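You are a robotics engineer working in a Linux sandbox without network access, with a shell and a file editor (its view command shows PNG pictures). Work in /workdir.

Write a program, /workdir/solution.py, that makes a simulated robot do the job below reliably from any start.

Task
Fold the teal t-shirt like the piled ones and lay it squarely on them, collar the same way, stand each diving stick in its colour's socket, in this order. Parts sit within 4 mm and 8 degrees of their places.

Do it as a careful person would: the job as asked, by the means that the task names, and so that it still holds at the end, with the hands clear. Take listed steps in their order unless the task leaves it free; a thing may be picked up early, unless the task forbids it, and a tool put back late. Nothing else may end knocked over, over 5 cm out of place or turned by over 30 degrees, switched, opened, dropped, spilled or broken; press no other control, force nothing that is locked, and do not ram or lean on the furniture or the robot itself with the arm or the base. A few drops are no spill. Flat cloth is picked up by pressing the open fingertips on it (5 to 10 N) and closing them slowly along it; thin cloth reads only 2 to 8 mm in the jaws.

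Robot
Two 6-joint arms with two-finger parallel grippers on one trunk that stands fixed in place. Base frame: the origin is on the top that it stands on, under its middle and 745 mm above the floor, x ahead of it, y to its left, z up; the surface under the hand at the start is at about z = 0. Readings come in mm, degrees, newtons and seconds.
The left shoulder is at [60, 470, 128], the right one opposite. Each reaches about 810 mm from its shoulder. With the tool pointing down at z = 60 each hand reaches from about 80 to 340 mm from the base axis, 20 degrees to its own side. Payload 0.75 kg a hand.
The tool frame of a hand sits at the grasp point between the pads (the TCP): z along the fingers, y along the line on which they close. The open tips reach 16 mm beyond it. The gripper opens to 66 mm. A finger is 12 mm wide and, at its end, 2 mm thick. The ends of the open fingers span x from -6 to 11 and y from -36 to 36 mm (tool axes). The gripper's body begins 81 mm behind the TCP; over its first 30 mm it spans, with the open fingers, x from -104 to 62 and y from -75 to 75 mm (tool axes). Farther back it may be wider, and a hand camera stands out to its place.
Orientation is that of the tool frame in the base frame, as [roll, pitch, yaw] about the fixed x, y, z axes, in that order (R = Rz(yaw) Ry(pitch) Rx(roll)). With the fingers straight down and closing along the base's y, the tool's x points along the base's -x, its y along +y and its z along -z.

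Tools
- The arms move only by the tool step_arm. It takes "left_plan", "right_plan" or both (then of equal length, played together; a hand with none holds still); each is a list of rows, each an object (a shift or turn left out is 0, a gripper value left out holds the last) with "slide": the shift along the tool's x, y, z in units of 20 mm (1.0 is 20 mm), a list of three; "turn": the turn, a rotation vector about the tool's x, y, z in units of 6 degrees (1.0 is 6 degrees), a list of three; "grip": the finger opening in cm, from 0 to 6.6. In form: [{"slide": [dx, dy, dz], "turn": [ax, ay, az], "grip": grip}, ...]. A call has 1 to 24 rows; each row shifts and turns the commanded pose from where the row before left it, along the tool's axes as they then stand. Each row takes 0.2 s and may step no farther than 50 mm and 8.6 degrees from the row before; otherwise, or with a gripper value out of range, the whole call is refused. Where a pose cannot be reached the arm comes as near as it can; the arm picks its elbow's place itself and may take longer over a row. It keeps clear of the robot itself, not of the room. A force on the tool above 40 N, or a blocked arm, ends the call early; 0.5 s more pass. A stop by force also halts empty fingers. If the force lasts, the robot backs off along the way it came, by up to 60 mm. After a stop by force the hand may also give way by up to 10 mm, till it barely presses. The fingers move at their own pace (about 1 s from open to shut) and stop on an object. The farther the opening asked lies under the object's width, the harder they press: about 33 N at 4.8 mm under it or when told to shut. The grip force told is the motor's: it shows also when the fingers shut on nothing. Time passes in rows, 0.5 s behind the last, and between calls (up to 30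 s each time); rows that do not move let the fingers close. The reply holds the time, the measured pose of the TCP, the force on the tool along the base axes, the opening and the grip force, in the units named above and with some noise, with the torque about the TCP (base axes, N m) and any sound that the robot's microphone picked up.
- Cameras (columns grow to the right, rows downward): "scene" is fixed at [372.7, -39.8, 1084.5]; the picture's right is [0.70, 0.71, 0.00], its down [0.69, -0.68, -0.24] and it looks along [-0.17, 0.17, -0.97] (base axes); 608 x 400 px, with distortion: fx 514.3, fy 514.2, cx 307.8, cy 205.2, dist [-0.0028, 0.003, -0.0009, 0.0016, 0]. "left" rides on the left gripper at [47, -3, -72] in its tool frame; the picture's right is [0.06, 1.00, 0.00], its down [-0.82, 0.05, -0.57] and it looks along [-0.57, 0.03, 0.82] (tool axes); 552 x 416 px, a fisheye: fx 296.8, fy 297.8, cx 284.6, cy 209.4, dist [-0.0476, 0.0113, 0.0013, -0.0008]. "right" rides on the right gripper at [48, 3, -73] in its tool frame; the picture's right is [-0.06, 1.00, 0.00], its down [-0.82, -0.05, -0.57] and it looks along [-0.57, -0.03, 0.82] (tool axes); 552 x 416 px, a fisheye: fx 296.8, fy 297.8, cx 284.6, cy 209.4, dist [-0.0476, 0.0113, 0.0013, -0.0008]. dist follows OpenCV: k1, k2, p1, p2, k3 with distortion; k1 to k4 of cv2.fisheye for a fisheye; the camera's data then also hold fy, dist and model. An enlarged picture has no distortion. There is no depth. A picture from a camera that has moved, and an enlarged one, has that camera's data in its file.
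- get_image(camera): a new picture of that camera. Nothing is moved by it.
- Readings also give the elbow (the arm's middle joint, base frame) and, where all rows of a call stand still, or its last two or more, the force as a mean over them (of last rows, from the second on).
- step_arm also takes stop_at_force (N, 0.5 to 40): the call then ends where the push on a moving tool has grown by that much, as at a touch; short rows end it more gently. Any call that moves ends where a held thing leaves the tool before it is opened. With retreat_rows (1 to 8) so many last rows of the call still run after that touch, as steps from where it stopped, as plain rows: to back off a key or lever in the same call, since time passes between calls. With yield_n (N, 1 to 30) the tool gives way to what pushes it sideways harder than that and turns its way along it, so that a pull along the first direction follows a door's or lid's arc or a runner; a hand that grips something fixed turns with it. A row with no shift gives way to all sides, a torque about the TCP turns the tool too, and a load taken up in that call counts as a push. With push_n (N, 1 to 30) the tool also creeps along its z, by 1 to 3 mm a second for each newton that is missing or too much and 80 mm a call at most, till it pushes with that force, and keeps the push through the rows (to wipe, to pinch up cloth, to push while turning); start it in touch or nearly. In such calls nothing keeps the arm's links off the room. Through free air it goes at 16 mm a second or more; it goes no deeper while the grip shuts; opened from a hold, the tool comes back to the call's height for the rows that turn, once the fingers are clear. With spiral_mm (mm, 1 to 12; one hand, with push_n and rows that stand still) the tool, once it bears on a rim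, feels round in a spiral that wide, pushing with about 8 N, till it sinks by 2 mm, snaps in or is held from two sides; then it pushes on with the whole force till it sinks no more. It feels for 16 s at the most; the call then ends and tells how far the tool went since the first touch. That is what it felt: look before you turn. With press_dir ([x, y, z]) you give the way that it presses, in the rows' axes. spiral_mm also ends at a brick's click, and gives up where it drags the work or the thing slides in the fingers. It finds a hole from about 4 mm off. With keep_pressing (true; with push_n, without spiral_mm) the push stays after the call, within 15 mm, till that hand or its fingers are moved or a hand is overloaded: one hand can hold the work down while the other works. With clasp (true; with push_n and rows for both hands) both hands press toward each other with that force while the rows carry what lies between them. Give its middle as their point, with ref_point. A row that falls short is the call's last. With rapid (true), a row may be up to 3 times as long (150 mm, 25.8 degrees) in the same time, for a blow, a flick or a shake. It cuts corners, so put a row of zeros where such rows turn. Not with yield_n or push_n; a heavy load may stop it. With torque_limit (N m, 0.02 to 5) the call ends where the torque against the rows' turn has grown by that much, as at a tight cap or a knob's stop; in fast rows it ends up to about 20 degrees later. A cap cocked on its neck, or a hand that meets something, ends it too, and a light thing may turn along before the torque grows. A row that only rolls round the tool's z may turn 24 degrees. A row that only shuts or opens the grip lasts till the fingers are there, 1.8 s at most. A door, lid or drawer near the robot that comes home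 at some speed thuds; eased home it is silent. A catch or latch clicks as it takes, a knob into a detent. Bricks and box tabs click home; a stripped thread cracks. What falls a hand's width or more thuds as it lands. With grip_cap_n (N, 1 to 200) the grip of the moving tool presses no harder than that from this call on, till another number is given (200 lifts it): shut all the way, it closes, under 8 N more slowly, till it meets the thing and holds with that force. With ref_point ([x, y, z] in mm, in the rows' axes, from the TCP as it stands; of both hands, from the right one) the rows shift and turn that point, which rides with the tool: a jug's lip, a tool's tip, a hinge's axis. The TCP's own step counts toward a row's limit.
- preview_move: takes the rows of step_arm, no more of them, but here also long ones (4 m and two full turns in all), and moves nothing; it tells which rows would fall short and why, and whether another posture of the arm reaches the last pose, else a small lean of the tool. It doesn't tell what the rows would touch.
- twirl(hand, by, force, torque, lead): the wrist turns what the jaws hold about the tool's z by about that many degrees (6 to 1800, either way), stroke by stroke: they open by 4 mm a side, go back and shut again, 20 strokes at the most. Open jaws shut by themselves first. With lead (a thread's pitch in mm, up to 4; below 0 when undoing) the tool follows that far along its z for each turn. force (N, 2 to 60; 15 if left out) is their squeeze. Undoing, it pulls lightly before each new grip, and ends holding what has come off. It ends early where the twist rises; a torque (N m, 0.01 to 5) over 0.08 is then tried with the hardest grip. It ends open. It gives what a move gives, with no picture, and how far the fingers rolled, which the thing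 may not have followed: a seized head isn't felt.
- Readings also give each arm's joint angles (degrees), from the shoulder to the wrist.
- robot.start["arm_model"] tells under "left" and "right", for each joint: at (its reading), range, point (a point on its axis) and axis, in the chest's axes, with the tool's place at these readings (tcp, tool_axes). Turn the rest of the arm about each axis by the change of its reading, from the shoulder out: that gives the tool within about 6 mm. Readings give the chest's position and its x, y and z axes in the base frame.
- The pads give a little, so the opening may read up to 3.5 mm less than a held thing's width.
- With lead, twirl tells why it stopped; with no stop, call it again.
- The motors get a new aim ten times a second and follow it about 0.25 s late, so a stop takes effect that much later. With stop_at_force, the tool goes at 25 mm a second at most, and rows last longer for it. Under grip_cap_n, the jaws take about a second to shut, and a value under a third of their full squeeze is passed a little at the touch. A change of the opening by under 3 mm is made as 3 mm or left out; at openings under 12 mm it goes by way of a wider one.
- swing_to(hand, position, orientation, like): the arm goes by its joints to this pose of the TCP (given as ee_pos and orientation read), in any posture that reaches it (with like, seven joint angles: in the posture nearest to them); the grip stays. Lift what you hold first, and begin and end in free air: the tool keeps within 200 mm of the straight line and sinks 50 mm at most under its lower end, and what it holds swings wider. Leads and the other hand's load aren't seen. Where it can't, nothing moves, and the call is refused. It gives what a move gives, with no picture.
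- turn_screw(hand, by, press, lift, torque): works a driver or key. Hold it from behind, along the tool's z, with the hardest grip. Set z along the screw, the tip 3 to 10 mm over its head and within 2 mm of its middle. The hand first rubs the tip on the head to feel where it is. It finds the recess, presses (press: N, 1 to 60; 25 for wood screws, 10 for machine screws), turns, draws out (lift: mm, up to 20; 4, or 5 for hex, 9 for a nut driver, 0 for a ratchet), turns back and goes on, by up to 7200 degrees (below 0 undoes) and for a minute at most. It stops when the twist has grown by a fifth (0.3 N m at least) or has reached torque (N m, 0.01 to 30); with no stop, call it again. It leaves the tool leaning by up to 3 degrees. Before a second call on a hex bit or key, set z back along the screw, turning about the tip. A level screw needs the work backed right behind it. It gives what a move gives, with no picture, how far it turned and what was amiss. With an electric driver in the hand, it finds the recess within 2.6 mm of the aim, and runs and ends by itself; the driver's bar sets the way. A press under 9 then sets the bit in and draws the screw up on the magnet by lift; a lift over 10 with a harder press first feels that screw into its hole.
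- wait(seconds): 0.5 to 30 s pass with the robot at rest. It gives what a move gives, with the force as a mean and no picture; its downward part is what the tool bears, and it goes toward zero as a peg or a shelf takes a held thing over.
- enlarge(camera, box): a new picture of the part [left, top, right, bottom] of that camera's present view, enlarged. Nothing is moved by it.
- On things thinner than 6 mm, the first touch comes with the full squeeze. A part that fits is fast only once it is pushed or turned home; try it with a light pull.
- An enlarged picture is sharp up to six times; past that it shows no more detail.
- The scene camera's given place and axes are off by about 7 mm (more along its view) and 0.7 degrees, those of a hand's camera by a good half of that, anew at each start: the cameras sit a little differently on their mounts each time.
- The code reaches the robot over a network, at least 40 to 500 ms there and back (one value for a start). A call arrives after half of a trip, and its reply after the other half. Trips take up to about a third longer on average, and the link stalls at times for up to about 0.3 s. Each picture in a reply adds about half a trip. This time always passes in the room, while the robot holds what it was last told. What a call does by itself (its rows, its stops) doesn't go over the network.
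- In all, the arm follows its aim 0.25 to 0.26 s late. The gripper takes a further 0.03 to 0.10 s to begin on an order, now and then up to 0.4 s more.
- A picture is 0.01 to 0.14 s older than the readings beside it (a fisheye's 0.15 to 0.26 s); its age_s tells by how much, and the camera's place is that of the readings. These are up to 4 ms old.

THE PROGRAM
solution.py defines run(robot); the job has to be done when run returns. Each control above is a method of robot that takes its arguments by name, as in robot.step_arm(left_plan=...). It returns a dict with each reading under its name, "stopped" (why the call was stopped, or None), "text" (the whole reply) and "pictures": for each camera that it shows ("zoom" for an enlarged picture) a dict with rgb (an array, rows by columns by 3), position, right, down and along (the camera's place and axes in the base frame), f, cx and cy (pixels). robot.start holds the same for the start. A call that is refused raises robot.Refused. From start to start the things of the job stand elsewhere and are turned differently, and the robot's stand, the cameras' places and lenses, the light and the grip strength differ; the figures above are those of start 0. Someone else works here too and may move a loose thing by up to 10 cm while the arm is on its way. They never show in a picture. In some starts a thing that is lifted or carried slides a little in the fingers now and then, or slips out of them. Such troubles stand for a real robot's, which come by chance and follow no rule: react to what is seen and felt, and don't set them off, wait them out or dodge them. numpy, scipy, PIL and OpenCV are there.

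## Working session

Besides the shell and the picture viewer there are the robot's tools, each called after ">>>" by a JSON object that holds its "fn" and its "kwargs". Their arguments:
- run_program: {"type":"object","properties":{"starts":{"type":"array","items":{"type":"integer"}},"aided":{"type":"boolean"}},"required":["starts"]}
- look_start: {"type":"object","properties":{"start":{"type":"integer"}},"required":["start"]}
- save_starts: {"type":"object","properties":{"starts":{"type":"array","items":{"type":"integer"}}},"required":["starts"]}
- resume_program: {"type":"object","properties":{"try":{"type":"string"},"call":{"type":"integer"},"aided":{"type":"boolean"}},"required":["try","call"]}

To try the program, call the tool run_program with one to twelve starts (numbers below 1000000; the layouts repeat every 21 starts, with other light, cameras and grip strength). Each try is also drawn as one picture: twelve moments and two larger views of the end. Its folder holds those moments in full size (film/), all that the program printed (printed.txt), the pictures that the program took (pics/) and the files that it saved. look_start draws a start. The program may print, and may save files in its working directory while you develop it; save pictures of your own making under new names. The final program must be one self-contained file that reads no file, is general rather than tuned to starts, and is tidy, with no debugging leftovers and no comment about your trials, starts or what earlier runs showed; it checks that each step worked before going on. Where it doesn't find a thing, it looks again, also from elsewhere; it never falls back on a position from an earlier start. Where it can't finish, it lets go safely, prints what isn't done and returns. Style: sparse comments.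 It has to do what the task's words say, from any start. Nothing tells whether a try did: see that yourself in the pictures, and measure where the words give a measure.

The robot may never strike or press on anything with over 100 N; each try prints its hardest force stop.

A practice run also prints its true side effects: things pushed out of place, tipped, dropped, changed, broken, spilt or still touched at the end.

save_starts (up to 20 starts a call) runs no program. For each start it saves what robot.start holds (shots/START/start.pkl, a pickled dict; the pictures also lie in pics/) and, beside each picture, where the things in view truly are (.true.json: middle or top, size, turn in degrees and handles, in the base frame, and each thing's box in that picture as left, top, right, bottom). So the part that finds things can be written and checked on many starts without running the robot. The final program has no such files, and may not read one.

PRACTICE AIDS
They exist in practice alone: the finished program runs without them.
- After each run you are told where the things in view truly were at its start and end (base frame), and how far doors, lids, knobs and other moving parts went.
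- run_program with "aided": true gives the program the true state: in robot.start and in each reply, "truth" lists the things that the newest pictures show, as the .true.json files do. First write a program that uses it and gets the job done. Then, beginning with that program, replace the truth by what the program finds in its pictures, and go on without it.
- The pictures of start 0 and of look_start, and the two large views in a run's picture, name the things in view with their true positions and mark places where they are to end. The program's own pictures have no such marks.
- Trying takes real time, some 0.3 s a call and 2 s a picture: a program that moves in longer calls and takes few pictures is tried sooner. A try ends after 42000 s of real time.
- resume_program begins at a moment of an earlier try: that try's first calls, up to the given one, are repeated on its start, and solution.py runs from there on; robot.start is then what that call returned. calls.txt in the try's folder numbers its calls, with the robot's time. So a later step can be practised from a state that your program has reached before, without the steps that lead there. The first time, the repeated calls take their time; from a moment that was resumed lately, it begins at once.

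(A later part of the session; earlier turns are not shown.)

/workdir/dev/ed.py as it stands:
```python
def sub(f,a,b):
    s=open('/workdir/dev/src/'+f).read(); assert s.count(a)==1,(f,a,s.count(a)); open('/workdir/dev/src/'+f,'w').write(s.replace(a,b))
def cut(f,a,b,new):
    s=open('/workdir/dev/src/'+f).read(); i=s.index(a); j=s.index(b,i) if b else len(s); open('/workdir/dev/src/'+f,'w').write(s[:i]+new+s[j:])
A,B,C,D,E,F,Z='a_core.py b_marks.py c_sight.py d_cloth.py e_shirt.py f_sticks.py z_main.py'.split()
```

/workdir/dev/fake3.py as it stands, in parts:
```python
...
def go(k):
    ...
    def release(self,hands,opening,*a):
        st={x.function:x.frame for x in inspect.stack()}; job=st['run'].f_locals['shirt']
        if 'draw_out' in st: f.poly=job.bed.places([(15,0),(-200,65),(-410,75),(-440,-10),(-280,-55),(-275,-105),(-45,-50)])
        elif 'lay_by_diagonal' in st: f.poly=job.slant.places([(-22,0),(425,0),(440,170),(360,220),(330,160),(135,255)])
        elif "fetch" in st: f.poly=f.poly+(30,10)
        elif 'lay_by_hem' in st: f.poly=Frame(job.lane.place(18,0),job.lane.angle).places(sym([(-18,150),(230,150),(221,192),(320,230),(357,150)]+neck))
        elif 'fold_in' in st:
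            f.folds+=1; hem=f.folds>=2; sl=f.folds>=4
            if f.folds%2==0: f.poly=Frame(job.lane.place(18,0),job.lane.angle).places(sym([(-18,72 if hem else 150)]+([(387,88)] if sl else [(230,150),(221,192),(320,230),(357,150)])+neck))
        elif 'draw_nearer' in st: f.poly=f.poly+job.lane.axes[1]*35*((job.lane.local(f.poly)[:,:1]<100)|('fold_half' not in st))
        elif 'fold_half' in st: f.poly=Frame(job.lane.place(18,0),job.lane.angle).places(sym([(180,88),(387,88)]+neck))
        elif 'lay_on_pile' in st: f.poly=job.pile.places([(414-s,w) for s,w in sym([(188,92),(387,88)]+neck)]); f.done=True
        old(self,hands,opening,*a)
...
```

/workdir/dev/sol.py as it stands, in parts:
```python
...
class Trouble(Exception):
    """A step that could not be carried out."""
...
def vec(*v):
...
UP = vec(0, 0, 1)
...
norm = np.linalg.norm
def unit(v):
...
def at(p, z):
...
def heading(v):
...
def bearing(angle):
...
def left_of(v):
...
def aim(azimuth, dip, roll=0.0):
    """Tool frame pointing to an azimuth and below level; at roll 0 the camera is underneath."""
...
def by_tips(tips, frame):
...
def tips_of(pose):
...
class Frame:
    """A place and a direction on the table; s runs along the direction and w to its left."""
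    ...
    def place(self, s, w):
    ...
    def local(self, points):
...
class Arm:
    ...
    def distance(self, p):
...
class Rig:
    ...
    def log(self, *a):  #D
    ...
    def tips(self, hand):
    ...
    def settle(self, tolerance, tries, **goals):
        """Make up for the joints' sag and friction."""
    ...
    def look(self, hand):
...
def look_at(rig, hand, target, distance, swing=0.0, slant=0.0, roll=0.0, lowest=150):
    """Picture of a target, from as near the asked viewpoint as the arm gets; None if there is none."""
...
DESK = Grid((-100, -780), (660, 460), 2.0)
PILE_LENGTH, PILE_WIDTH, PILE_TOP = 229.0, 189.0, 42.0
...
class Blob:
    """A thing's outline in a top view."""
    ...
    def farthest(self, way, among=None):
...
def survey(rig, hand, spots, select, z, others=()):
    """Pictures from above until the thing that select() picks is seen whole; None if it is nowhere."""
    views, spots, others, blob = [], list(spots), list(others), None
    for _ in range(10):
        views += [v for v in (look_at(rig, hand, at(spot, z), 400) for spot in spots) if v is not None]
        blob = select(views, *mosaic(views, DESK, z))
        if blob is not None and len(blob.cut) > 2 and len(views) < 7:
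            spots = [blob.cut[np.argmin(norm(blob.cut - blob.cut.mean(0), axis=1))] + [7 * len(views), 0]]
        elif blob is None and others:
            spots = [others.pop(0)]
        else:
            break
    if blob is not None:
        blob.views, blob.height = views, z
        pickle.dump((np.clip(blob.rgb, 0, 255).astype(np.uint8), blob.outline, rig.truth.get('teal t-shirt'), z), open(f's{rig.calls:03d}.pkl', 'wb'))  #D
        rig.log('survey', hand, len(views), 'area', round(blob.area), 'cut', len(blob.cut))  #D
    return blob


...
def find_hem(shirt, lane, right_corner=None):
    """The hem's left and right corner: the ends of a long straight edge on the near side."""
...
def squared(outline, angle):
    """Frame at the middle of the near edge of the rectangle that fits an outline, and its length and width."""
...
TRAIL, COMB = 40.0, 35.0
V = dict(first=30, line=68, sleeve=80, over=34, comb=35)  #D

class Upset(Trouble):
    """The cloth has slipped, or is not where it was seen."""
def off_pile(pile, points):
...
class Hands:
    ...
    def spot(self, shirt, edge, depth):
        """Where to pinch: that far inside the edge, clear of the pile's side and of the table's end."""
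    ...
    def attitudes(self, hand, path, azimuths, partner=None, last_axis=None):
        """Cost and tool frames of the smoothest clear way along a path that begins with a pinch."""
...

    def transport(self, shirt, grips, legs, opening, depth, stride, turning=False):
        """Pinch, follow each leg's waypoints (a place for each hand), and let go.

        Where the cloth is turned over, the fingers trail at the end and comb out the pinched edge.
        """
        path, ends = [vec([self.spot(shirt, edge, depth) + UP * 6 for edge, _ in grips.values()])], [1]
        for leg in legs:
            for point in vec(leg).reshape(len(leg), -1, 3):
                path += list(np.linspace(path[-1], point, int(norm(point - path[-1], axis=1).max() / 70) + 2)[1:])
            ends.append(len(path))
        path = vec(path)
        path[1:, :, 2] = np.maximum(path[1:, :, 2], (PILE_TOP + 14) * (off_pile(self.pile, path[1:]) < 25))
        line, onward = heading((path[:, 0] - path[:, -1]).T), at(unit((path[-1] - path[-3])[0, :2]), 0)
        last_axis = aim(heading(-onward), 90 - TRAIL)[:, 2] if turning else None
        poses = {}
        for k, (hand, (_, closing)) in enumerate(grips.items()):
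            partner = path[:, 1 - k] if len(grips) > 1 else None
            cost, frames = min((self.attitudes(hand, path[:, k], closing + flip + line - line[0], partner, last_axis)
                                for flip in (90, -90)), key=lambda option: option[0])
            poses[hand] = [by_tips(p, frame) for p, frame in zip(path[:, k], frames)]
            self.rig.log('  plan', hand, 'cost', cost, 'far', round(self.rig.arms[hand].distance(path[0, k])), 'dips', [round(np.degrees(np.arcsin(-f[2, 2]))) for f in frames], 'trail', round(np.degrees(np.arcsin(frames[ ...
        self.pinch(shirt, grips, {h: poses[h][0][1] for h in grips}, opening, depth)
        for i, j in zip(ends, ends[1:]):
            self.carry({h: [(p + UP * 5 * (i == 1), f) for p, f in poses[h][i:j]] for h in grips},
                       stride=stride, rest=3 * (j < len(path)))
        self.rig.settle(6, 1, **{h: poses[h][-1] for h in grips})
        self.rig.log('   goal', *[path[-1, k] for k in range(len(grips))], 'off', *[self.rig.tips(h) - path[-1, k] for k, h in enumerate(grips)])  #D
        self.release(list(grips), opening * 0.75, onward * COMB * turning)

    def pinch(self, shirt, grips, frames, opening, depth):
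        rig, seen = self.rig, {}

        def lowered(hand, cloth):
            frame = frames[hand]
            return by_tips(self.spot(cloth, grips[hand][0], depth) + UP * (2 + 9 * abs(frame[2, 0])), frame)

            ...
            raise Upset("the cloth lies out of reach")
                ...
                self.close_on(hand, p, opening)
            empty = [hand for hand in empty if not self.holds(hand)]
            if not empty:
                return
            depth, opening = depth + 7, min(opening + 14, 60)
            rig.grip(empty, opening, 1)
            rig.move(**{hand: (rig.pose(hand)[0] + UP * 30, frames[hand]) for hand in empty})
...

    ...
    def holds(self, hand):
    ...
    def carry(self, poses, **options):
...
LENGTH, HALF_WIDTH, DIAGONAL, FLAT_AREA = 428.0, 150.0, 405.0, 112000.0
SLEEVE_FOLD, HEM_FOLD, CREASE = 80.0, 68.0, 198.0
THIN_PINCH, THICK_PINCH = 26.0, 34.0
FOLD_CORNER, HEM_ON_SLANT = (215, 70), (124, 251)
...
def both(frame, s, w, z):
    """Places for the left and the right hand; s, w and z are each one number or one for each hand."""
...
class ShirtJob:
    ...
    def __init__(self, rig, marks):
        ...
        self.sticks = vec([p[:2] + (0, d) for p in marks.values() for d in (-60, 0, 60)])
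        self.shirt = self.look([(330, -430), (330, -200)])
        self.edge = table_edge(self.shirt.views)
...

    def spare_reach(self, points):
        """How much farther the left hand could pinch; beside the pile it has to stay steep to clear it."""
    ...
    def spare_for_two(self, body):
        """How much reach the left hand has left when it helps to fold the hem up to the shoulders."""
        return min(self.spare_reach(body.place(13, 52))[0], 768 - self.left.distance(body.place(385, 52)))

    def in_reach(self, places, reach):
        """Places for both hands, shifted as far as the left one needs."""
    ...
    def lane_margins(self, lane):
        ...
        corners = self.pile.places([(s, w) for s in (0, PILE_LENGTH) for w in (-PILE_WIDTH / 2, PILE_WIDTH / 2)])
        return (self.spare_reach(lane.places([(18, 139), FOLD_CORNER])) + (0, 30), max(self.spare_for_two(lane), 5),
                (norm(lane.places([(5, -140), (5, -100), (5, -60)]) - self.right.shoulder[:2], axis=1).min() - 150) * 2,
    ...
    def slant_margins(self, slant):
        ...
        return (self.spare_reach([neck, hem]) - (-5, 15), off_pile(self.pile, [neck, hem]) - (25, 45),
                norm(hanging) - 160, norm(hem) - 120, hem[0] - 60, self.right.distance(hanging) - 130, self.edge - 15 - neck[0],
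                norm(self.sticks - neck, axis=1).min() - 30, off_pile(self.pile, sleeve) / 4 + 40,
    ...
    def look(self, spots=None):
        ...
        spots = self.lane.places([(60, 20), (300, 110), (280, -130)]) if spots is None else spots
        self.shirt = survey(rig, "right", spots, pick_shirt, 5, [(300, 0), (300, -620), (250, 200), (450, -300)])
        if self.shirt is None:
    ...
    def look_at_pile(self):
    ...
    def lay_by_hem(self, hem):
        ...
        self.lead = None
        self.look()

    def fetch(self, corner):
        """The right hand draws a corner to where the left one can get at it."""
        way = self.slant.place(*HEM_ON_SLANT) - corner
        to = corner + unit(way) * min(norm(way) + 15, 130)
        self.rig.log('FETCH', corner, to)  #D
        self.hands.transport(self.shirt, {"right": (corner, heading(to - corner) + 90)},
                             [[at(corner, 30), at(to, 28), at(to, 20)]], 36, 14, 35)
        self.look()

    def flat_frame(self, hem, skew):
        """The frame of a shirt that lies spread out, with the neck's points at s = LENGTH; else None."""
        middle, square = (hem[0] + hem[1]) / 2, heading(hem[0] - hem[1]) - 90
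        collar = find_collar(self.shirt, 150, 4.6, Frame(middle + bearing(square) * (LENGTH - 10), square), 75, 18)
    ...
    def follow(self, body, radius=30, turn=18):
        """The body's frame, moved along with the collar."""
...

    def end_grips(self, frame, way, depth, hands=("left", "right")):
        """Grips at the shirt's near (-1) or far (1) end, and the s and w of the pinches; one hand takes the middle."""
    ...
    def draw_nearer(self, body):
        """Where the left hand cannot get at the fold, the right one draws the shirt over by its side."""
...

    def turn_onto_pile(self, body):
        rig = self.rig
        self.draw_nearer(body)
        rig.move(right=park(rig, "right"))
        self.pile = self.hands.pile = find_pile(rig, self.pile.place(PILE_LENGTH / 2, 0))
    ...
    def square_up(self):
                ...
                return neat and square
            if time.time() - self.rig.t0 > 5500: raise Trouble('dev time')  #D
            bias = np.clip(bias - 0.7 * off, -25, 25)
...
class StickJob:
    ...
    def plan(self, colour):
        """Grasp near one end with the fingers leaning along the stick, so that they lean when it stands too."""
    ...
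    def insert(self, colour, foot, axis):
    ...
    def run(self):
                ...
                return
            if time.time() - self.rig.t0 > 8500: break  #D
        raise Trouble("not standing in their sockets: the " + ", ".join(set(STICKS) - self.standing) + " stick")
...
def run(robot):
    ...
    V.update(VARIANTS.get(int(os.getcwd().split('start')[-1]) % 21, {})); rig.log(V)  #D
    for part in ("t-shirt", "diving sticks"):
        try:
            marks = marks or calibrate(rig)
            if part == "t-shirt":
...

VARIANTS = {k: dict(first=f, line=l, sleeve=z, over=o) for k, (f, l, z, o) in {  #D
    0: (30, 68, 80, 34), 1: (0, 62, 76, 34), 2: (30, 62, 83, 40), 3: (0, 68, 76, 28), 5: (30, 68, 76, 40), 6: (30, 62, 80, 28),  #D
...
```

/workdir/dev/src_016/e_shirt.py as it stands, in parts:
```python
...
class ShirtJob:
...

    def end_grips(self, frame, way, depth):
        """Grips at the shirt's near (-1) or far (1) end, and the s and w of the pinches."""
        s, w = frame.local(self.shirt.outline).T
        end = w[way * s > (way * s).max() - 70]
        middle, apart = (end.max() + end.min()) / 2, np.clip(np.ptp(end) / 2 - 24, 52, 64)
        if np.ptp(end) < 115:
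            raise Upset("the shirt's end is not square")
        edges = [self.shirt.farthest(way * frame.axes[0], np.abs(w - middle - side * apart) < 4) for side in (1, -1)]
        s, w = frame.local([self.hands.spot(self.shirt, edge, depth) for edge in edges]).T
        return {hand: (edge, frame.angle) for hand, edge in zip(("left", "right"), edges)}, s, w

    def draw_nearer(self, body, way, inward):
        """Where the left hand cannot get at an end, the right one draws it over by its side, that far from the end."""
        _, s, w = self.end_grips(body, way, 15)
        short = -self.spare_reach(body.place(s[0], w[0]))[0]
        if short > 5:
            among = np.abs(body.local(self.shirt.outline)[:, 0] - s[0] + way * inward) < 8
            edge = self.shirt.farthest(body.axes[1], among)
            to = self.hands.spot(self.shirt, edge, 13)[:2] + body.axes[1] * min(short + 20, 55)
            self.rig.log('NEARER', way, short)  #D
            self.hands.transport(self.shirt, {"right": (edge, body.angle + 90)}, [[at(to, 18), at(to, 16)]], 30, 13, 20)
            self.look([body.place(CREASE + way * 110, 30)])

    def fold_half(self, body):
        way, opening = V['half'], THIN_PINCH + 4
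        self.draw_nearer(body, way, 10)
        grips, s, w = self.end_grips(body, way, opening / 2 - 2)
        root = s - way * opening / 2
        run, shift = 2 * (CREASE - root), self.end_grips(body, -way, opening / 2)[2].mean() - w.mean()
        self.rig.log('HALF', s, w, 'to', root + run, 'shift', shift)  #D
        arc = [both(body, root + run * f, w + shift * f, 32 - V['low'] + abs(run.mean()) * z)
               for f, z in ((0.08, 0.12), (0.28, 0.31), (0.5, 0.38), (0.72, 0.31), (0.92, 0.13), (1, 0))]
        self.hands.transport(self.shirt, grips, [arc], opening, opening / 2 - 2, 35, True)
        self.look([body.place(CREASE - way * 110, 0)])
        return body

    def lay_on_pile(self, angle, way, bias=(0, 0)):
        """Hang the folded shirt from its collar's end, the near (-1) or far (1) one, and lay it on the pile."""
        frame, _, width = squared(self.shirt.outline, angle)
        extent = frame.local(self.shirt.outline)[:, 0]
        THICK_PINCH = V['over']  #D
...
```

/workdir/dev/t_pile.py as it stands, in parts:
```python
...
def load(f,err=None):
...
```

```bash
cd /workdir/dev; cat > /tmp/e1.py <<'EOF'
import sys; sys.path.insert(0,'/workdir/dev')
from ed import *
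sub(C,"look_at(rig, hand, at(spot, z), 400)","look_at(rig, hand, at(spot, np.min(z)), 400)")
sub(C,"rig.truth.get('teal t-shirt'), z), open","rig.truth.get('teal t-shirt'), np.min(z)), open")
sub(D,"V = dict(first=30, line=68, sleeve=80, over=34, comb=35)  #D","V = dict(first=35, line=68, sleeve=80, over=46, apart=58, hem=36, behind=25)  #D")
cut(D,"    def transport(","    def pinch(",'''    def plan(self, shirt, grips, legs, depth, turning):
        """Cost of a transport, and its legs as poses for each hand; the first of them is the pinch."""
        path, ends = [vec([self.spot(shirt, edge, depth) + UP * 6 for edge, _ in grips.values()])], [0, 1]
        for leg in legs:
            for point in vec(leg).reshape(len(leg), -1, 3):
                path += list(np.linspace(path[-1], point, int(norm(point - path[-1], axis=1).max() / 70) + 2)[1:])
            ends.append(len(path))
        path = vec(path)
        path[1:, :, 2] = np.maximum(path[1:, :, 2], (PILE_TOP + 14) * (off_pile(self.pile, path[1:]) < 25))
        line, onward = heading((path[:, 0] - path[:, -1]).T), heading((path[-1] - path[-3])[0])
        last_axis = aim(onward + 180, 90 - TRAIL)[:, 2] if turning else None
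        poses, total = {}, 0
        for k, (hand, (_, closing)) in enumerate(grips.items()):
            partner = path[:, 1 - k] if len(grips) > 1 else None
            cost, frames = min((self.attitudes(hand, path[:, k], closing + flip + line - line[0], partner, last_axis)
                                for flip in (90, -90)), key=lambda option: option[0])
            poses[hand], total = [by_tips(p, frame) for p, frame in zip(path[:, k], frames)], total + cost
            self.rig.log('  plan', hand, 'cost', cost, 'far', round(self.rig.arms[hand].distance(path[0, k])), 'dips', [round(np.degrees(np.arcsin(-f[2, 2]))) for f in frames], 'trail', round(np.degrees(np.arcsin(frames[-1][:, 2] @ -at(bearing(onward), 0)))))  #D
        return total, [{hand: poses[hand][i:j] for hand in poses} for i, j in zip(ends, ends[1:])]

    def transport(self, shirt, grips, legs, opening, depth, stride, turning=False, thickness=0.0):
        """Pinch, follow each leg's waypoints (a place for each hand), and let go.

        Where the cloth is turned over, the fingers trail at the end and comb out the pinched edge.
        """
        first, *stages = self.plan(shirt, grips, legs, depth, turning)[1]
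        self.pinch(shirt, grips, {hand: poses[0][1] for hand, poses in first.items()}, opening, depth, thickness)
        for i, stage in enumerate(stages):
            self.carry({h: [(p + UP * 5 * (i == 0), f) for p, f in poses] for h, poses in stage.items()},
                       stride=stride, rest=3 * (stage is not stages[-1]))
            if turning or stage is stages[-1]:
                self.rig.settle(6, 1, **{hand: poses[-1] for hand, poses in stage.items()})
                self.rig.log('   goal', *[tips_of(p[-1]) for p in stage.values()], 'off', *[self.rig.tips(h) - tips_of(p[-1]) for h, p in stage.items()])  #D
        onward = unit(at(vec(legs[-1][-1]).reshape(-1, 3)[0] - vec(legs[-1][0]).reshape(-1, 3)[0], 0))
        self.release(list(grips), opening * 0.75, onward * COMB * turning)

''')
sub(D,"def pinch(self, shirt, grips, frames, opening, depth):","def pinch(self, shirt, grips, frames, opening, depth, thickness=0.0):")
sub(D,'''            empty = [hand for hand in empty if not self.holds(hand)]
            if not empty:
                return
            depth, opening = depth + 7, min(opening + 14, 60)
''','''            empty = [hand for hand in empty if not self.holds(hand) or rig.width(hand) < thickness]
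            if not empty:
                return
            if not thickness:
                depth, opening = depth + 7, min(opening + 14, 60)
            thickness = 0.0
''')
sub(E,"SLEEVE_FOLD, HEM_FOLD, CREASE = 80.0, 68.0, 198.0\nTHIN_PINCH, THICK_PINCH = 26.0, 34.0","SLEEVE_FOLD, HEM_FOLD, CREASE = 80.0, 68.0, 208.0\nTHIN_PINCH, HEM_PINCH, THICK_PINCH = 26.0, 36.0, 46.0")
sub(E,"        self.shirt = self.look([(330, -430), (330, -200)])","        self.look([(330, -430), (330, -200)])")
sub(E,'''        return min(self.spare_reach(body.place(13, 52))[0], 768 - self.left.distance(body.place(385, 52)))''',
'''        return self.spare_reach(body.place(16, 58))[0], 768 - self.left.distance(body.place(385, 58))''')
sub(E,"max(self.spare_for_two(lane), 5),","vec(self.spare_for_two(lane)) + 12,")
sub(E,'''        self.shirt = survey(rig, "right", spots, pick_shirt, 5, [(300, 0),''','''        relief = 5 + PILE_TOP * (off_pile(self.pile, DESK.xy) < -6)
        self.shirt = survey(rig, "right", spots, pick_shirt, relief, [(300, 0),''')
cut(E,'        way = self.slant.place(*HEM_ON_SLANT) - corner','        self.look()','''        places, middle = DESK.xy[::5, ::5].reshape(-1, 2), self.shirt.middle
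        places = places[(self.spare_reach(places) > 25) & (places[:, 0] > 125)
                        & (np.abs(off_pile(self.pile, places) - 8) > 45) & (norm(places - corner, axis=1) > 40)]
        slack = np.maximum(norm(corner - middle) - norm(places - middle, axis=1), 0)
        to = places[np.argmin(norm(places - corner, axis=1) + 2 * slack)]
        level = PILE_TOP * (off_pile(self.pile, to) < 0)
        self.rig.log('FETCH', corner, to, level)  #D
        self.hands.transport(self.shirt, {"right": (corner, heading(corner - middle))},
                             [[at(corner, level + 35), at(to, level + 30), at(to, level + 20)]], 36, 14, 35)
''')
cut(E,"    def end_grips(","    def turn_onto_pile(",'''    def end_grips(self, frame, way, depth):
        """Grips for both hands at the shirt's near (-1) or far (1) end, and the s and w of the pinches."""
        s, w = frame.local(self.shirt.outline).T
        end = w[way * s > (way * s).max() - 55]
        middle, apart = (end.max() + end.min()) / 2, np.clip(np.ptp(end) / 2 - 20, 52, V['apart'])
        if np.ptp(end) < 105:
            raise Upset("the shirt's end is not square")
        grips = {hand: (self.shirt.farthest(way * frame.axes[0], np.abs(w - middle - side * apart) < 4), frame.angle)
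                 for hand, side in (("left", 1), ("right", -1))}
        return grips, *frame.local([self.hands.spot(self.shirt, edge, depth) for edge, _ in grips.values()]).T

    def draw_over(self, body, s, short):
        """The right hand draws the shirt over by its side, toward the left one."""
        edge = self.shirt.farthest(body.axes[1], np.abs(body.local(self.shirt.outline)[:, 0] - s) < 8)
        to = self.hands.spot(self.shirt, edge, 15)[:2] + body.axes[1] * min(short + 18, 55)
        self.rig.log('NEARER', s, short)  #D
        self.hands.transport(self.shirt, {"right": (edge, body.angle + 90)}, [[at(to, 18), at(to, 16)]], 34, 15, 20)
        self.look(body.places([(95, 20), (325, 20)]))

    def bring_near_end(self, body, inward):
        for _ in range(3):
            _, s, w = self.end_grips(body, -1, 16)
            short = -self.spare_reach(body.place(s[0], w[0]))[0]
            if short < 5:
                return
            self.draw_over(body, s[0] + inward, short)

    def fold_half(self, body):
        HEM_PINCH = V['hem']  #D
        short, depth = -self.spare_for_two(body)[1], HEM_PINCH / 2 - 2
        if short > 12:
            self.draw_over(body, LENGTH - 85, short)
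            body = self.follow(body, 70)
        self.bring_near_end(body, 15)
        grips, s, w = self.end_grips(body, -1, depth)
        root = s + HEM_PINCH / 2
        run, shift = 2 * (CREASE - root), self.end_grips(body, 1, depth)[2].mean() - w.mean()
        self.rig.log('HALF', s, w, 'to', root + run, 'shift', shift)  #D
        arc = [self.in_reach(both(body, root + run * f, w + shift * f, 24 + run.mean() * z), 778)
               for f, z in ((0.08, 0.12), (0.28, 0.31), (0.5, 0.38), (0.72, 0.31), (0.92, 0.13), (1, 0))]
        self.hands.transport(self.shirt, grips, [arc], HEM_PINCH, depth, 35, True)
        self.look([body.place(CREASE + 110, 0)])
        return body

    def lay_on_pile(self, angle, way, bias=(0, 0)):
        """Hang the folded shirt from its fold, which is its near (-1) or far (1) end, and draw it onto the pile."""
        THICK_PINCH = V['over']  #D
        frame, _, width = squared(self.shirt.outline, angle)
        extent, level = frame.local(self.shirt.outline)[:, 0], np.min(self.shirt.height)
        length, neck, depth = np.ptp(extent), extent.max() if way < 0 else extent.min(), THICK_PINCH / 2 - 3
        self.rig.log('TRANSFER', 'size', length, width, 'angle', frame.angle - angle, 'bias', vec(bias))  #D
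        if abs(length - PILE_LENGTH) > 50 or abs(width - PILE_WIDTH) > 50:
            raise Upset("the folded shirt is out of shape")
        grips, s, w = self.end_grips(frame, way, depth)
        free = np.abs(s - neck) - THICK_PINCH / 2
        onto = Frame(self.pile.place(bias[0], bias[1]), self.pile.angle)
        top, end = PILE_TOP + free + 45, free + (PILE_LENGTH - length) / 2 + 10
        lifting = [self.in_reach(both(frame, s - way * ahead, w, z), 750)
                   for ahead, z in ((35, level + 70), (80, level + 170), (100, top))] + [both(onto, 30, w, top)]
        laying = [both(onto, end * f, w, PILE_TOP + free * z) for f, z in ((0.2, 0.86), (0.5, 0.58), (0.76, 0.3))]
        laying.append(both(onto, end, w, PILE_TOP + 24))
        ways = [[lifting + [both(onto, start, w, top), both(onto, start, w, PILE_TOP + free + min(start * 0.6, 0))], laying]
                for start in (-V['behind'], -5, 15)]
        costs = [self.hands.plan(self.shirt, grips, legs, depth, True)[0] + 25 * i for i, legs in enumerate(ways)]
        self.rig.log('  grips', s, w, 'free', free, 'costs', vec(costs))  #D
        self.hands.transport(self.shirt, grips, ways[np.argmin(costs)], THICK_PINCH, depth, 30, True, 5.0)
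        self.look_at_pile()

''')
sub(E,"        self.draw_nearer(body)\n","        self.bring_near_end(body, 75)\n")
sub(E,"            if time.time() - self.rig.t0 > 5500: raise Trouble('dev time')  #D","            if time.time() - self.rig.t0 > 3000: raise Trouble('dev time')  #D")
cut(Z,"VARIANTS =",None,'''VARIANTS = {k: dict(over=o, apart=a, hem=h, line=l) for k, (o, a, h, l) in {  #D
    0: (40, 56, 30, 68), 1: (46, 64, 38, 68), 2: (46, 64, 30, 68), 4: (52, 56, 38, 64), 5: (52, 64, 30, 68), 7: (46, 56, 30, 64),  #D
    9: (40, 64, 38, 68), 10: (46, 64, 38, 64), 11: (46, 56, 38, 68), 12: (40, 64, 30, 68), 17: (46, 56, 30, 68), 13: (40, 56, 38, 64)}.items()}  #D
''')
sub(Z,'''    for part in ("t-shirt", "diving sticks"):
''','''    for part in ("t-shirt", "diving sticks"):
        if part != "t-shirt" and time.time() - rig.t0 > 4300: break  #D
''')
sub(F,"            if time.time() - self.rig.t0 > 8500: break  #D","            if time.time() - self.rig.t0 > 5500: break  #D")
EOF
python /tmp/e1.py && python build.py && sed -i "s/elif 'draw_nearer' in st: .*/elif 'draw_over' in st: f.poly=f.poly+job.lane.axes[1]*35*((abs(job.lane.local(f.poly)[:,:1]-st['draw_over'].f_locals['s'])<150)|('fold_half' not in st))/" fake3.py && (python fake3.py 12 17 & python fake3.py 2 0; wait); for k in 12 17 2 0; do echo == $k; grep -E " lane|FETCH|NEARER|HALF|TRANSFER|grips|TROUBLE|UPSET|Error|nudged|RESULT" /tmp/fake_start$k/log.txt | cut -c1-190; done
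```

```text
  hands near 13 [ 157. -224.   25.] [ 196. -339.   21.]
  no ik left [ 343. -156.   25.]
  no ik left [ 343. -156.   25.]
  no ik left [ 343. -156.   25.]
  no ik left [ 343. -156.   25.]
12 end 406.6 True
2 end 445.1 True
17 end 341.1 True
0 end 347.5 True
== 12
[45 t=60.9 r=16] lane [170.0, -320.0] 18.0 edge 560.0 [50, 19, -18, 12, 12, -13, 45, -22, 0, 44, 102, 63]
[84 t=122.4 r=19] FETCH [63.3, -158.0] [130.0, 60.0] 0.0
[173 t=255.8 r=23]    nudged right [432.0, -108.6, 160.0] [432.0, -108.6, 160.0] 12.0
[178 t=261.7 r=23] NEARER 32.0 34.0
[192 t=278.2 r=24] HALF [12.9, 13.2] [81.9, -24.6] to [388.1, 387.8] shift -35.2
[207 t=302.3 r=25]    nudged left [545.5, -131.2, 38.2] [545.5, -131.2, 38.2] 12.0
[207 t=302.3 r=25]    nudged right [593.4, -254.4, 92.5] [593.4, -254.4, 92.5] 8.0
[207 t=302.3 r=25]    nudged right [598.9, -263.1, 160.0] [598.9, -263.1, 160.0] 12.0
[211 t=310.6 r=25] NEARER 289.5 17.3
[231 t=341.1 r=26] TRANSFER size 227.6 174.5 angle 0.5 bias [0.0, 0.0]
[231 t=341.1 r=29]   grips [16.4, 16.7] [65.6, -61.8] free [190.8, 190.5] costs [182.7, 201.5, 226.1]
[264 t=393.3 r=30] RESULT size [218.7, 181.1] overhang far,left,near,right [-3.6, -2.4, -6.7, -5.5] angle 0.0 collar [-6.7, -1.3] 1.8659128 face True
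== 17
[44 t=59.2 r=22] lane [100.0, -160.0] 0.0 edge 562.0 [213, 161, 183, 67, 52, 57, 172, 98, 148, 92, 30, 35]
[154 t=223.8 r=29]    nudged right [415.1, -64.5, 160.0] [415.1, -64.5, 160.0] 12.0
[159 t=230.1 r=29] HALF [10.0, 10.0] [52.3, -53.7] to [391.0, 391.0] shift 0.6
[174 t=255.6 r=30]    nudged left [525.0, -96.8, 41.3] [525.0, -96.8, 41.3] 8.0
[174 t=255.6 r=30]    nudged right [552.2, -235.3, 160.0] [552.2, -235.3, 160.0] 12.0
[184 t=273.9 r=31] TRANSFER size 228.7 176.0 angle 0.0 bias [0.0, 0.0]
[184 t=273.9 r=33]   grips [18.0, 18.0] [56.0, -56.0] free [187.7, 187.7] costs [85.8, 104.1, 125.6]
[217 t=328.9 r=35] RESULT size [220.3, 182.3] overhang far,left,near,right [-3.0, -3.1, -5.7, -3.6] angle 0.0 collar [-7.2, -3.1] 1.7531046 face True
== 2
[43 t=59.2 r=19] lane [170.0, -350.0] 18.0 edge 562.0 [21, -9, -9, -12, -4, -11, 47, -24, 42, 37, 126, 63]
[159 t=238.5 r=28] NEARER 343.0 22.5
[173 t=255.0 r=28] NEARER 32.4 23.5
[189 t=278.4 r=29] HALF [14.2, 13.8] [53.6, -53.5] to [386.8, 387.2] shift -9.1
[204 t=302.3 r=31]    nudged left [537.3, -134.9, 38.2] [537.3, -134.9, 38.2] 8.0
[204 t=302.3 r=31]    nudged right [584.6, -251.6, 43.1] [584.6, -251.6, 43.1] 12.0
[204 t=302.3 r=31]    nudged right [593.6, -259.1, 90.2] [593.6, -259.1, 90.2] 16.0
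[204 t=302.3 r=31]    nudged right [604.4, -268.1, 160.0] [604.4, -268.1, 160.0] 24.0
[210 t=312.3 r=31] NEARER 290.1 45.1
[226 t=330.3 r=33] NEARER 290.1 14.0
[240 t=346.8 r=33] NEARER 293.0 8.1
[258 t=375.4 r=34] TRANSFER size 228.1 175.0 angle 0.0 bias [0.0, 0.0]
[258 t=375.4 r=37]   grips [54.4, 19.3] [62.6, -63.2] free [150.2, 185.3] costs [164.1, 189.0, 214.0]
[262 t=382.4 r=38]    nudged left [350.0, -140.9, 45.1] [350.0, -140.9, 45.1] 8.0
[262 t=382.4 r=38]    nudged left [350.0, -140.9, 20.1] [350.0, -140.9, 20.1] 8.0
[272 t=395.8 r=38]    nudged left [350.0, -140.9, 43.2] [350.0, -140.9, 43.2] 8.0
[273 t=396.7 r=38]    nudged left [350.0, -140.9, 45.1] [350.0, -140.9, 45.1] 8.0
[273 t=396.7 r=38]    nudged left [350.0, -140.9, 20.1] [350.0, -140.9, 20.1] 8.0
[286 t=420.2 r=38]    nudged left [336.2, -8.3, 78.1] [336.2, -8.3, 78.1] 8.0
[286 t=420.2 r=38]    nudged left [352.1, -4.3, 121.9] [352.1, -4.3, 121.9] 12.0
[286 t=420.2 r=38]    nudged left [371.2, 0.5, 161.9] [371.2, 0.5, 161.9] 24.0
[291 t=431.8 r=38] RESULT size [219.1, 181.9] overhang far,left,near,right [-3.9, -1.6, -6.0, -5.5] angle 0.0 collar [-7.0, 0.1] 1.1933969 face True
== 0
[47 t=63.0 r=15] lane [100.0, -160.0] 0.0 edge 562.0 [214, 161, 183, 68, 52, 57, 172, 87, 109, 75, 30, 35]
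[157 t=229.4 r=21]    nudged right [411.4, -62.4, 160.0] [411.4, -62.4, 160.0] 12.0
[162 t=235.7 r=21] HALF [13.2, 13.0] [55.2, -50.5] to [387.8, 388.0] shift -2.8
[177 t=261.2 r=22]    nudged left [520.7, -98.0, 41.3] [520.7, -98.0, 41.3] 8.0
[177 t=261.2 r=22]    nudged left [515.9, -82.7, 85.5] [515.9, -82.7, 85.5] 8.0
[177 t=261.2 r=22]    nudged left [510.1, -64.5, 160.0] [510.1, -64.5, 160.0] 8.0
[177 t=261.2 r=22]    nudged right [548.3, -236.1, 160.0] [548.3, -236.1, 160.0] 8.0
[187 t=278.7 r=23] TRANSFER size 227.4 174.0 angle 0.0 bias [0.0, 0.0]
[187 t=278.7 r=25]   grips [16.0, 16.1] [57.9, -54.1] free [191.4, 191.3] costs [56.5, 80.0, 101.6]
[220 t=336.1 r=27] RESULT size [220.3, 182.9] overhang far,left,near,right [-1.9, -1.9, -6.8, -4.2] angle 0.0 collar [-7.2, 1.0] 1.411497 face True
```

```bash
cd /workdir/dev; grep -E "pile |slant|FETCH|DIAGONAL" /workdir/runs/018_start138/log.txt | cut -c1-130 | head -8; cat > /tmp/t1.py <<'EOF'
import sys,pickle,glob; sys.path.insert(0,'/workdir/dev')
from sol import *
fs=sorted(glob.glob('/workdir/runs/018_start138/s*.pkl'))
pile=Frame(vec(207,-74)-bearing(19)*114.5,19)
sh=vec(60,470)
def spare(p):
    ways=p-sh; d=norm(ways,axis=1); cam=sh+ways*(1-112/d)[:,None]
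    return np.where(off_pile(pile,cam)<20,708,746)-d
for f in fs[3:6]:
    rgb,o,t,z=pickle.load(open(f,'rb')); b=Blob(o,rgb,np.ones(DESK.shape,bool))
    h=find_hem(b,Frame((170,-320),18))
    if h is None: print(f,'none'); continue
    corner=h[0]; middle=b.middle
    for k in (0,0.5,1,2):
        places=DESK.xy[::5,::5].reshape(-1,2)
        places=places[(spare(places)>25)&(places[:,0]>125)&(np.abs(off_pile(pile,places)-8)>42)&(norm(places-corner,axis=1)>40)]
        slack=np.maximum(norm(corner-middle)-norm(places-middle,axis=1),0)
        i=np.argmin(norm(places-corner,axis=1)+k*slack); print(f[-8:],corner.round(),middle.round(),k,places[i],slack[i].round(),off_pile(pile,places[i]).round())
EOF
python /tmp/t1.py
```

```text
[36 t=71.6 r=226] pile [208.6, -76.2] 18.8 210.7 180.0 {'name': 'folded white t-shirt', 'centre': [207.0, -74.0, 31.0], 'size': [1
[38 t=73.6 r=232] pile [208.9, -76.5] 18.7 211.0 180.4 {'name': 'folded white t-shirt', 'centre': [207.0, -74.0, 31.0], 'size': [1
[43 t=81.7 r=258] slant [245.0, -440.0] 65.0 [102, 40, 62, 15, 168, 112, 10, 23, 131, 20, 34, 46, 22]
[55 t=110.1 r=766] DIAGONAL [432.1, -90.0] [333.5, -528.3] 404.7
[74 t=149.4 r=1482] FETCH [58.0, -241.9] [77.5, -208.6]
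[90 t=174.6 r=1888] FETCH [52.3, -205.1] [80.9, -231.8]
[105 t=201.7 r=2206] FETCH [44.7, -215.2] [84.5, -225.2]
[132 t=259.8 r=3193] DIAGONAL [414.9, -86.0] [414.6, -561.8] 415.0
/workdir/runs/018_start138/s055.pkl none
s074.pkl [  58. -242.] [ 248. -205.] 0 [ 150. -150.] 81.0 -36.0
s074.pkl [  58. -242.] [ 248. -205.] 0.5 [ 150. -150.] 81.0 -36.0
s074.pkl [  58. -242.] [ 248. -205.] 1 [130. -90.] 28.0 -36.0
s074.pkl [  58. -242.] [ 248. -205.] 2 [130. -50.] 0.0 -47.0
s090.pkl [  53. -205.] [ 241. -201.] 0 [ 150. -150.] 84.0 -36.0
s090.pkl [  53. -205.] [ 241. -201.] 0.5 [ 140. -120.] 59.0 -36.0
s090.pkl [  53. -205.] [ 241. -201.] 1 [130. -90.] 31.0 -36.0
s090.pkl [  53. -205.] [ 241. -201.] 2 [130. -50.] 1.0 -47.0
```

```bash
cd /workdir/dev; cat > /tmp/e2.py <<'EOF'
import sys; sys.path.insert(0,'/workdir/dev')
from ed import *
cut(E,'    def fetch(self, corner):','    def flat_frame(','''    def fetch(self, corner):
        """The right hand draws the shirt along, so that the left one can get at a corner."""
        places = DESK.xy[::4, ::4].reshape(-1, 2)
        ways = places[(self.spare_reach(places) > 15) & (places[:, 0] > 105) & (off_pile(self.pile, places) > 48)] - corner
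        way = ways[np.argmin(np.abs(norm(ways, axis=1) - 25))]
        edge = self.shirt.farthest(unit(way), np.abs((self.shirt.outline - corner) @ left_of(unit(way))) < 12)
        to = self.hands.spot(self.shirt, edge, 14)[:2] + unit(way) * min(norm(way) + 18, 130)
        self.rig.log('FETCH', corner, way, 'by', edge)  #D
        self.hands.transport(self.shirt, {"right": (edge, heading(way) + 90)}, [[at(to, 24), at(to, 18)]], 36, 14, 30)
        self.look()

''')
sub(E,"norm(hem) - 120, hem[0] - 60,","hem[0] - 92,")
sub(E,'''        for _ in range(3):
            _, s, w = self.end_grips(body, -1, 16)
            short = -self.spare_reach(body.place(s[0], w[0]))[0]
            if short < 5:''','''        for allowed in (5, 12, 18):
            _, s, w = self.end_grips(body, -1, 16)
            short = -self.spare_reach(body.place(s[0], w[0]))[0]
            if short < allowed:''')
EOF
python /tmp/e2.py && python build.py && (python fake3.py 12 10 & python fake3.py 9 4; wait); for k in 12 10 9 4; do echo == $k; grep -E " lane|slant|FETCH|NEARER|grips|TROUBLE|UPSET|Error|RESULT" /tmp/fake_start$k/log.txt | cut -c1-150; done; python - <<'EOF'
print([147+l for l in (0,1,2,4,5,7,9,10,11,12,13,17)])
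EOF
```

```text
9 end 382.5 True
Not done (t-shirt): the t-shirt could not be spread out
12 end 554.3 0
4 end 342.8 True
  low left [ 518. -144.   42.] -10
  low left [ 527. -135.   52.] -2
10 end 379.1 True
== 12
[45 t=60.9 r=15] lane [170.0, -320.0] 18.0 edge 560.0 [50, 19, -18, 12, 12, -13, 45, -22, 0, 44, 102, 63]
[45 t=60.9 r=15] slant [245.0, -470.0] 60.0 [46, 23, 67, 11, 178, -2, 10, 97, 27, 38, 47, 21]
[84 t=124.0 r=17] FETCH [93.3, -226.0] [14.7, 270.0] by [102.3, -219.2]
[102 t=144.7 r=18] FETCH [123.3, -216.0] [-7.3, 260.0] by [130.3, -210.5]
[118 t=163.1 r=19] FETCH [153.7, -205.3] [-37.7, 249.3] by [160.1, -200.6]
[173 t=245.6 r=22] FETCH [93.3, -226.0] [14.7, 270.0] by [102.3, -219.2]
[191 t=266.3 r=23] FETCH [123.3, -216.0] [-7.3, 260.0] by [130.3, -210.5]
[207 t=284.7 r=23] FETCH [153.7, -205.3] [-37.7, 249.3] by [160.1, -200.6]
[262 t=367.2 r=25] FETCH [93.3, -226.0] [14.7, 270.0] by [102.3, -219.2]
[280 t=387.9 r=25] FETCH [123.3, -216.0] [-7.3, 260.0] by [130.3, -210.5]
[296 t=406.3 r=26] FETCH [153.7, -205.3] [-37.7, 249.3] by [160.1, -200.6]
[351 t=488.8 r=28] FETCH [93.3, -226.0] [14.7, 270.0] by [102.3, -219.2]
[369 t=509.5 r=29] FETCH [123.3, -216.0] [-7.3, 260.0] by [130.3, -210.5]
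[385 t=527.9 r=29] FETCH [153.7, -205.3] [-37.7, 249.3] by [160.1, -200.6]
[401 t=547.7 r=30] TROUBLE the t-shirt could not be spread out
== 10
[45 t=60.9 r=17] lane [170.0, -350.0] 21.0 edge 562.0 [20, 3, -9, 8, 2, -7, 41, -9, 11, 21, 127, 56]
[45 t=60.9 r=17] slant [275.0, -440.0] 60.0 [53, 51, 57, 18, 151, 28, 33, 69, 30, 39, 48, 50]
[161 t=234.6 r=24] NEARER 31.4 26.5
[194 t=289.5 r=25] NEARER 288.9 32.5
[214 t=314.0 r=28]   grips [18.8, 19.8] [63.2, -61.8] free [185.9, 185.0] costs [172.9, 193.6, 216.3]
[247 t=366.0 r=29] RESULT size [219.4, 182.4] overhang far,left,near,right [-1.9, -2.5, -7.7, -4.1] angle 0.0 collar [-7.7, 0.2] 1.2098284 face True
== 9
[47 t=62.8 r=15] lane [170.0, -340.0] 21.0 edge 560.0 [30, 12, 1, 16, 11, -9, 39, -14, 31, 36, 119, 56]
[47 t=62.8 r=15] slant [305.0, -425.0] 60.0 [46, 25, 147, 31, 142, 58, 48, 37, 29, 45, 48, 82]
[161 t=237.6 r=20] NEARER 33.0 17.7
[194 t=292.5 r=22] NEARER 291.1 22.9
[214 t=317.0 r=27]   grips [16.7, 16.7] [66.2, -64.4] free [190.3, 190.2] costs [167.3, 192.0, 214.7]
[247 t=369.2 r=28] RESULT size [219.0, 181.7] overhang far,left,near,right [-4.1, -1.8, -5.8, -5.5] angle 0.0 collar [-6.9, -0.2] 1.2844645 face True
== 4
[43 t=59.4 r=16] lane [110.0, -170.0] 0.0 edge 560.0 [202, 109, 134, 53, 38, 45, 160, 37, 68, 49, 33, 45]
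[43 t=59.4 r=16] slant [290.0, -395.0] 60.0 [79, 94, 132, 131, 109, 43, 77, 52, 66, 46, 38, 73]
[184 t=272.5 r=26]   grips [22.0, 22.3] [54.8, -56.2] free [178.9, 178.6] costs [46.2, 68.2, 91.5]
[217 t=329.9 r=27] RESULT size [220.1, 182.3] overhang far,left,near,right [-1.6, -2.2, -7.3, -4.5] angle 0.0 collar [-9.0, -1.2] 1.818733 face True
[147, 148, 149, 151, 152, 154, 156, 157, 158, 159, 160, 164]
```

```bash
cd /workdir/dev; cat > /tmp/e3.py <<'EOF'
import sys; sys.path.insert(0,'/workdir/dev')
from ed import *
sub(E,'''        ways = places[(self.spare_reach(places) > 15) & (places[:, 0] > 105) & (off_pile(self.pile, places) > 48)] - corner
''','''        handy = (self.spare_reach(places) > 15) & (places[:, 0] > 105) & (np.abs(off_pile(self.pile, places) - 10) > 38)
        ways = places[handy] - corner
''')
sub(E,'''        self.hands.transport(self.shirt, {"right": (edge, heading(way) + 90)}, [[at(to, 24), at(to, 18)]], 36, 14, 30)''',
'''        level = PILE_TOP * (off_pile(self.pile, to) < 0)
        self.hands.transport(self.shirt, {"right": (edge, heading(way) + 90)},
                             [[at(edge, level + 22), at(to, level + 24), at(to, level + 18)]], 36, 14, 30)''')
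EOF
python /tmp/e3.py && python build.py && sed -i 's/elif "fetch" in st: f.poly=f.poly+(30,10)/elif "fetch" in st: f.poly=f.poly+st["fetch"].f_locals["way"]*1.15/' fake3.py && python fake3.py 12; grep -E "FETCH|NEARER|grips|TROUBLE|UPSET|Error|RESULT" /tmp/fake_start12/log.txt | cut -c1-150; rm -rf src_021; cp -r src src_021; wc -l ../solution.py
```

```text
  hands near 13 [ 157. -224.   25.] [ 196. -339.   21.]
  no ik left [ 343. -156.   25.]
  no ik left [ 343. -156.   25.]
  no ik left [ 343. -156.   25.]
  no ik left [ 343. -156.   25.]
12 end 403.5 True
[84 t=124.0 r=9] FETCH [93.3, -226.0] [62.7, 62.0] by [322.3, -8.8]
[177 t=258.6 r=12] NEARER 32.0 34.0
[210 t=307.5 r=13] NEARER 289.5 17.3
[230 t=338.0 r=16]   grips [16.4, 16.7] [65.6, -61.8] free [190.8, 190.5] costs [182.7, 201.5, 226.1]
[263 t=390.2 r=17] RESULT size [218.7, 181.1] overhang far,left,near,right [-3.6, -2.4, -6.7, -5.5] angle 0.0 collar [-6.7, -1.3] 1.8659128 face True
1814 ../solution.py
```

```bash
cd /workdir/dev; cat > /tmp/e4.py <<'EOF'
import sys; sys.path.insert(0,'/workdir/dev')
from ed import *
sub(E,'''        edge = self.shirt.farthest(unit(way), np.abs((self.shirt.outline - corner) @ left_of(unit(way))) < 12)
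''','''        edge = corner
        while self.shirt.depth(edge + unit(way) * 20) > 0:
            edge = edge + unit(way) * 10
''')
EOF
python /tmp/e4.py && python build.py && python fake3.py 12 | tail -1; grep -E "FETCH|TROUBLE|UPSET|Error" /tmp/fake_start12/log.txt | cut -c1-150; rm -rf src_021; cp -r src src_021
```

```text
12 end 408.7 True
[84 t=124.0 r=10] FETCH [93.3, -226.0] [62.7, 62.0] by [93.3, -226.0]
```

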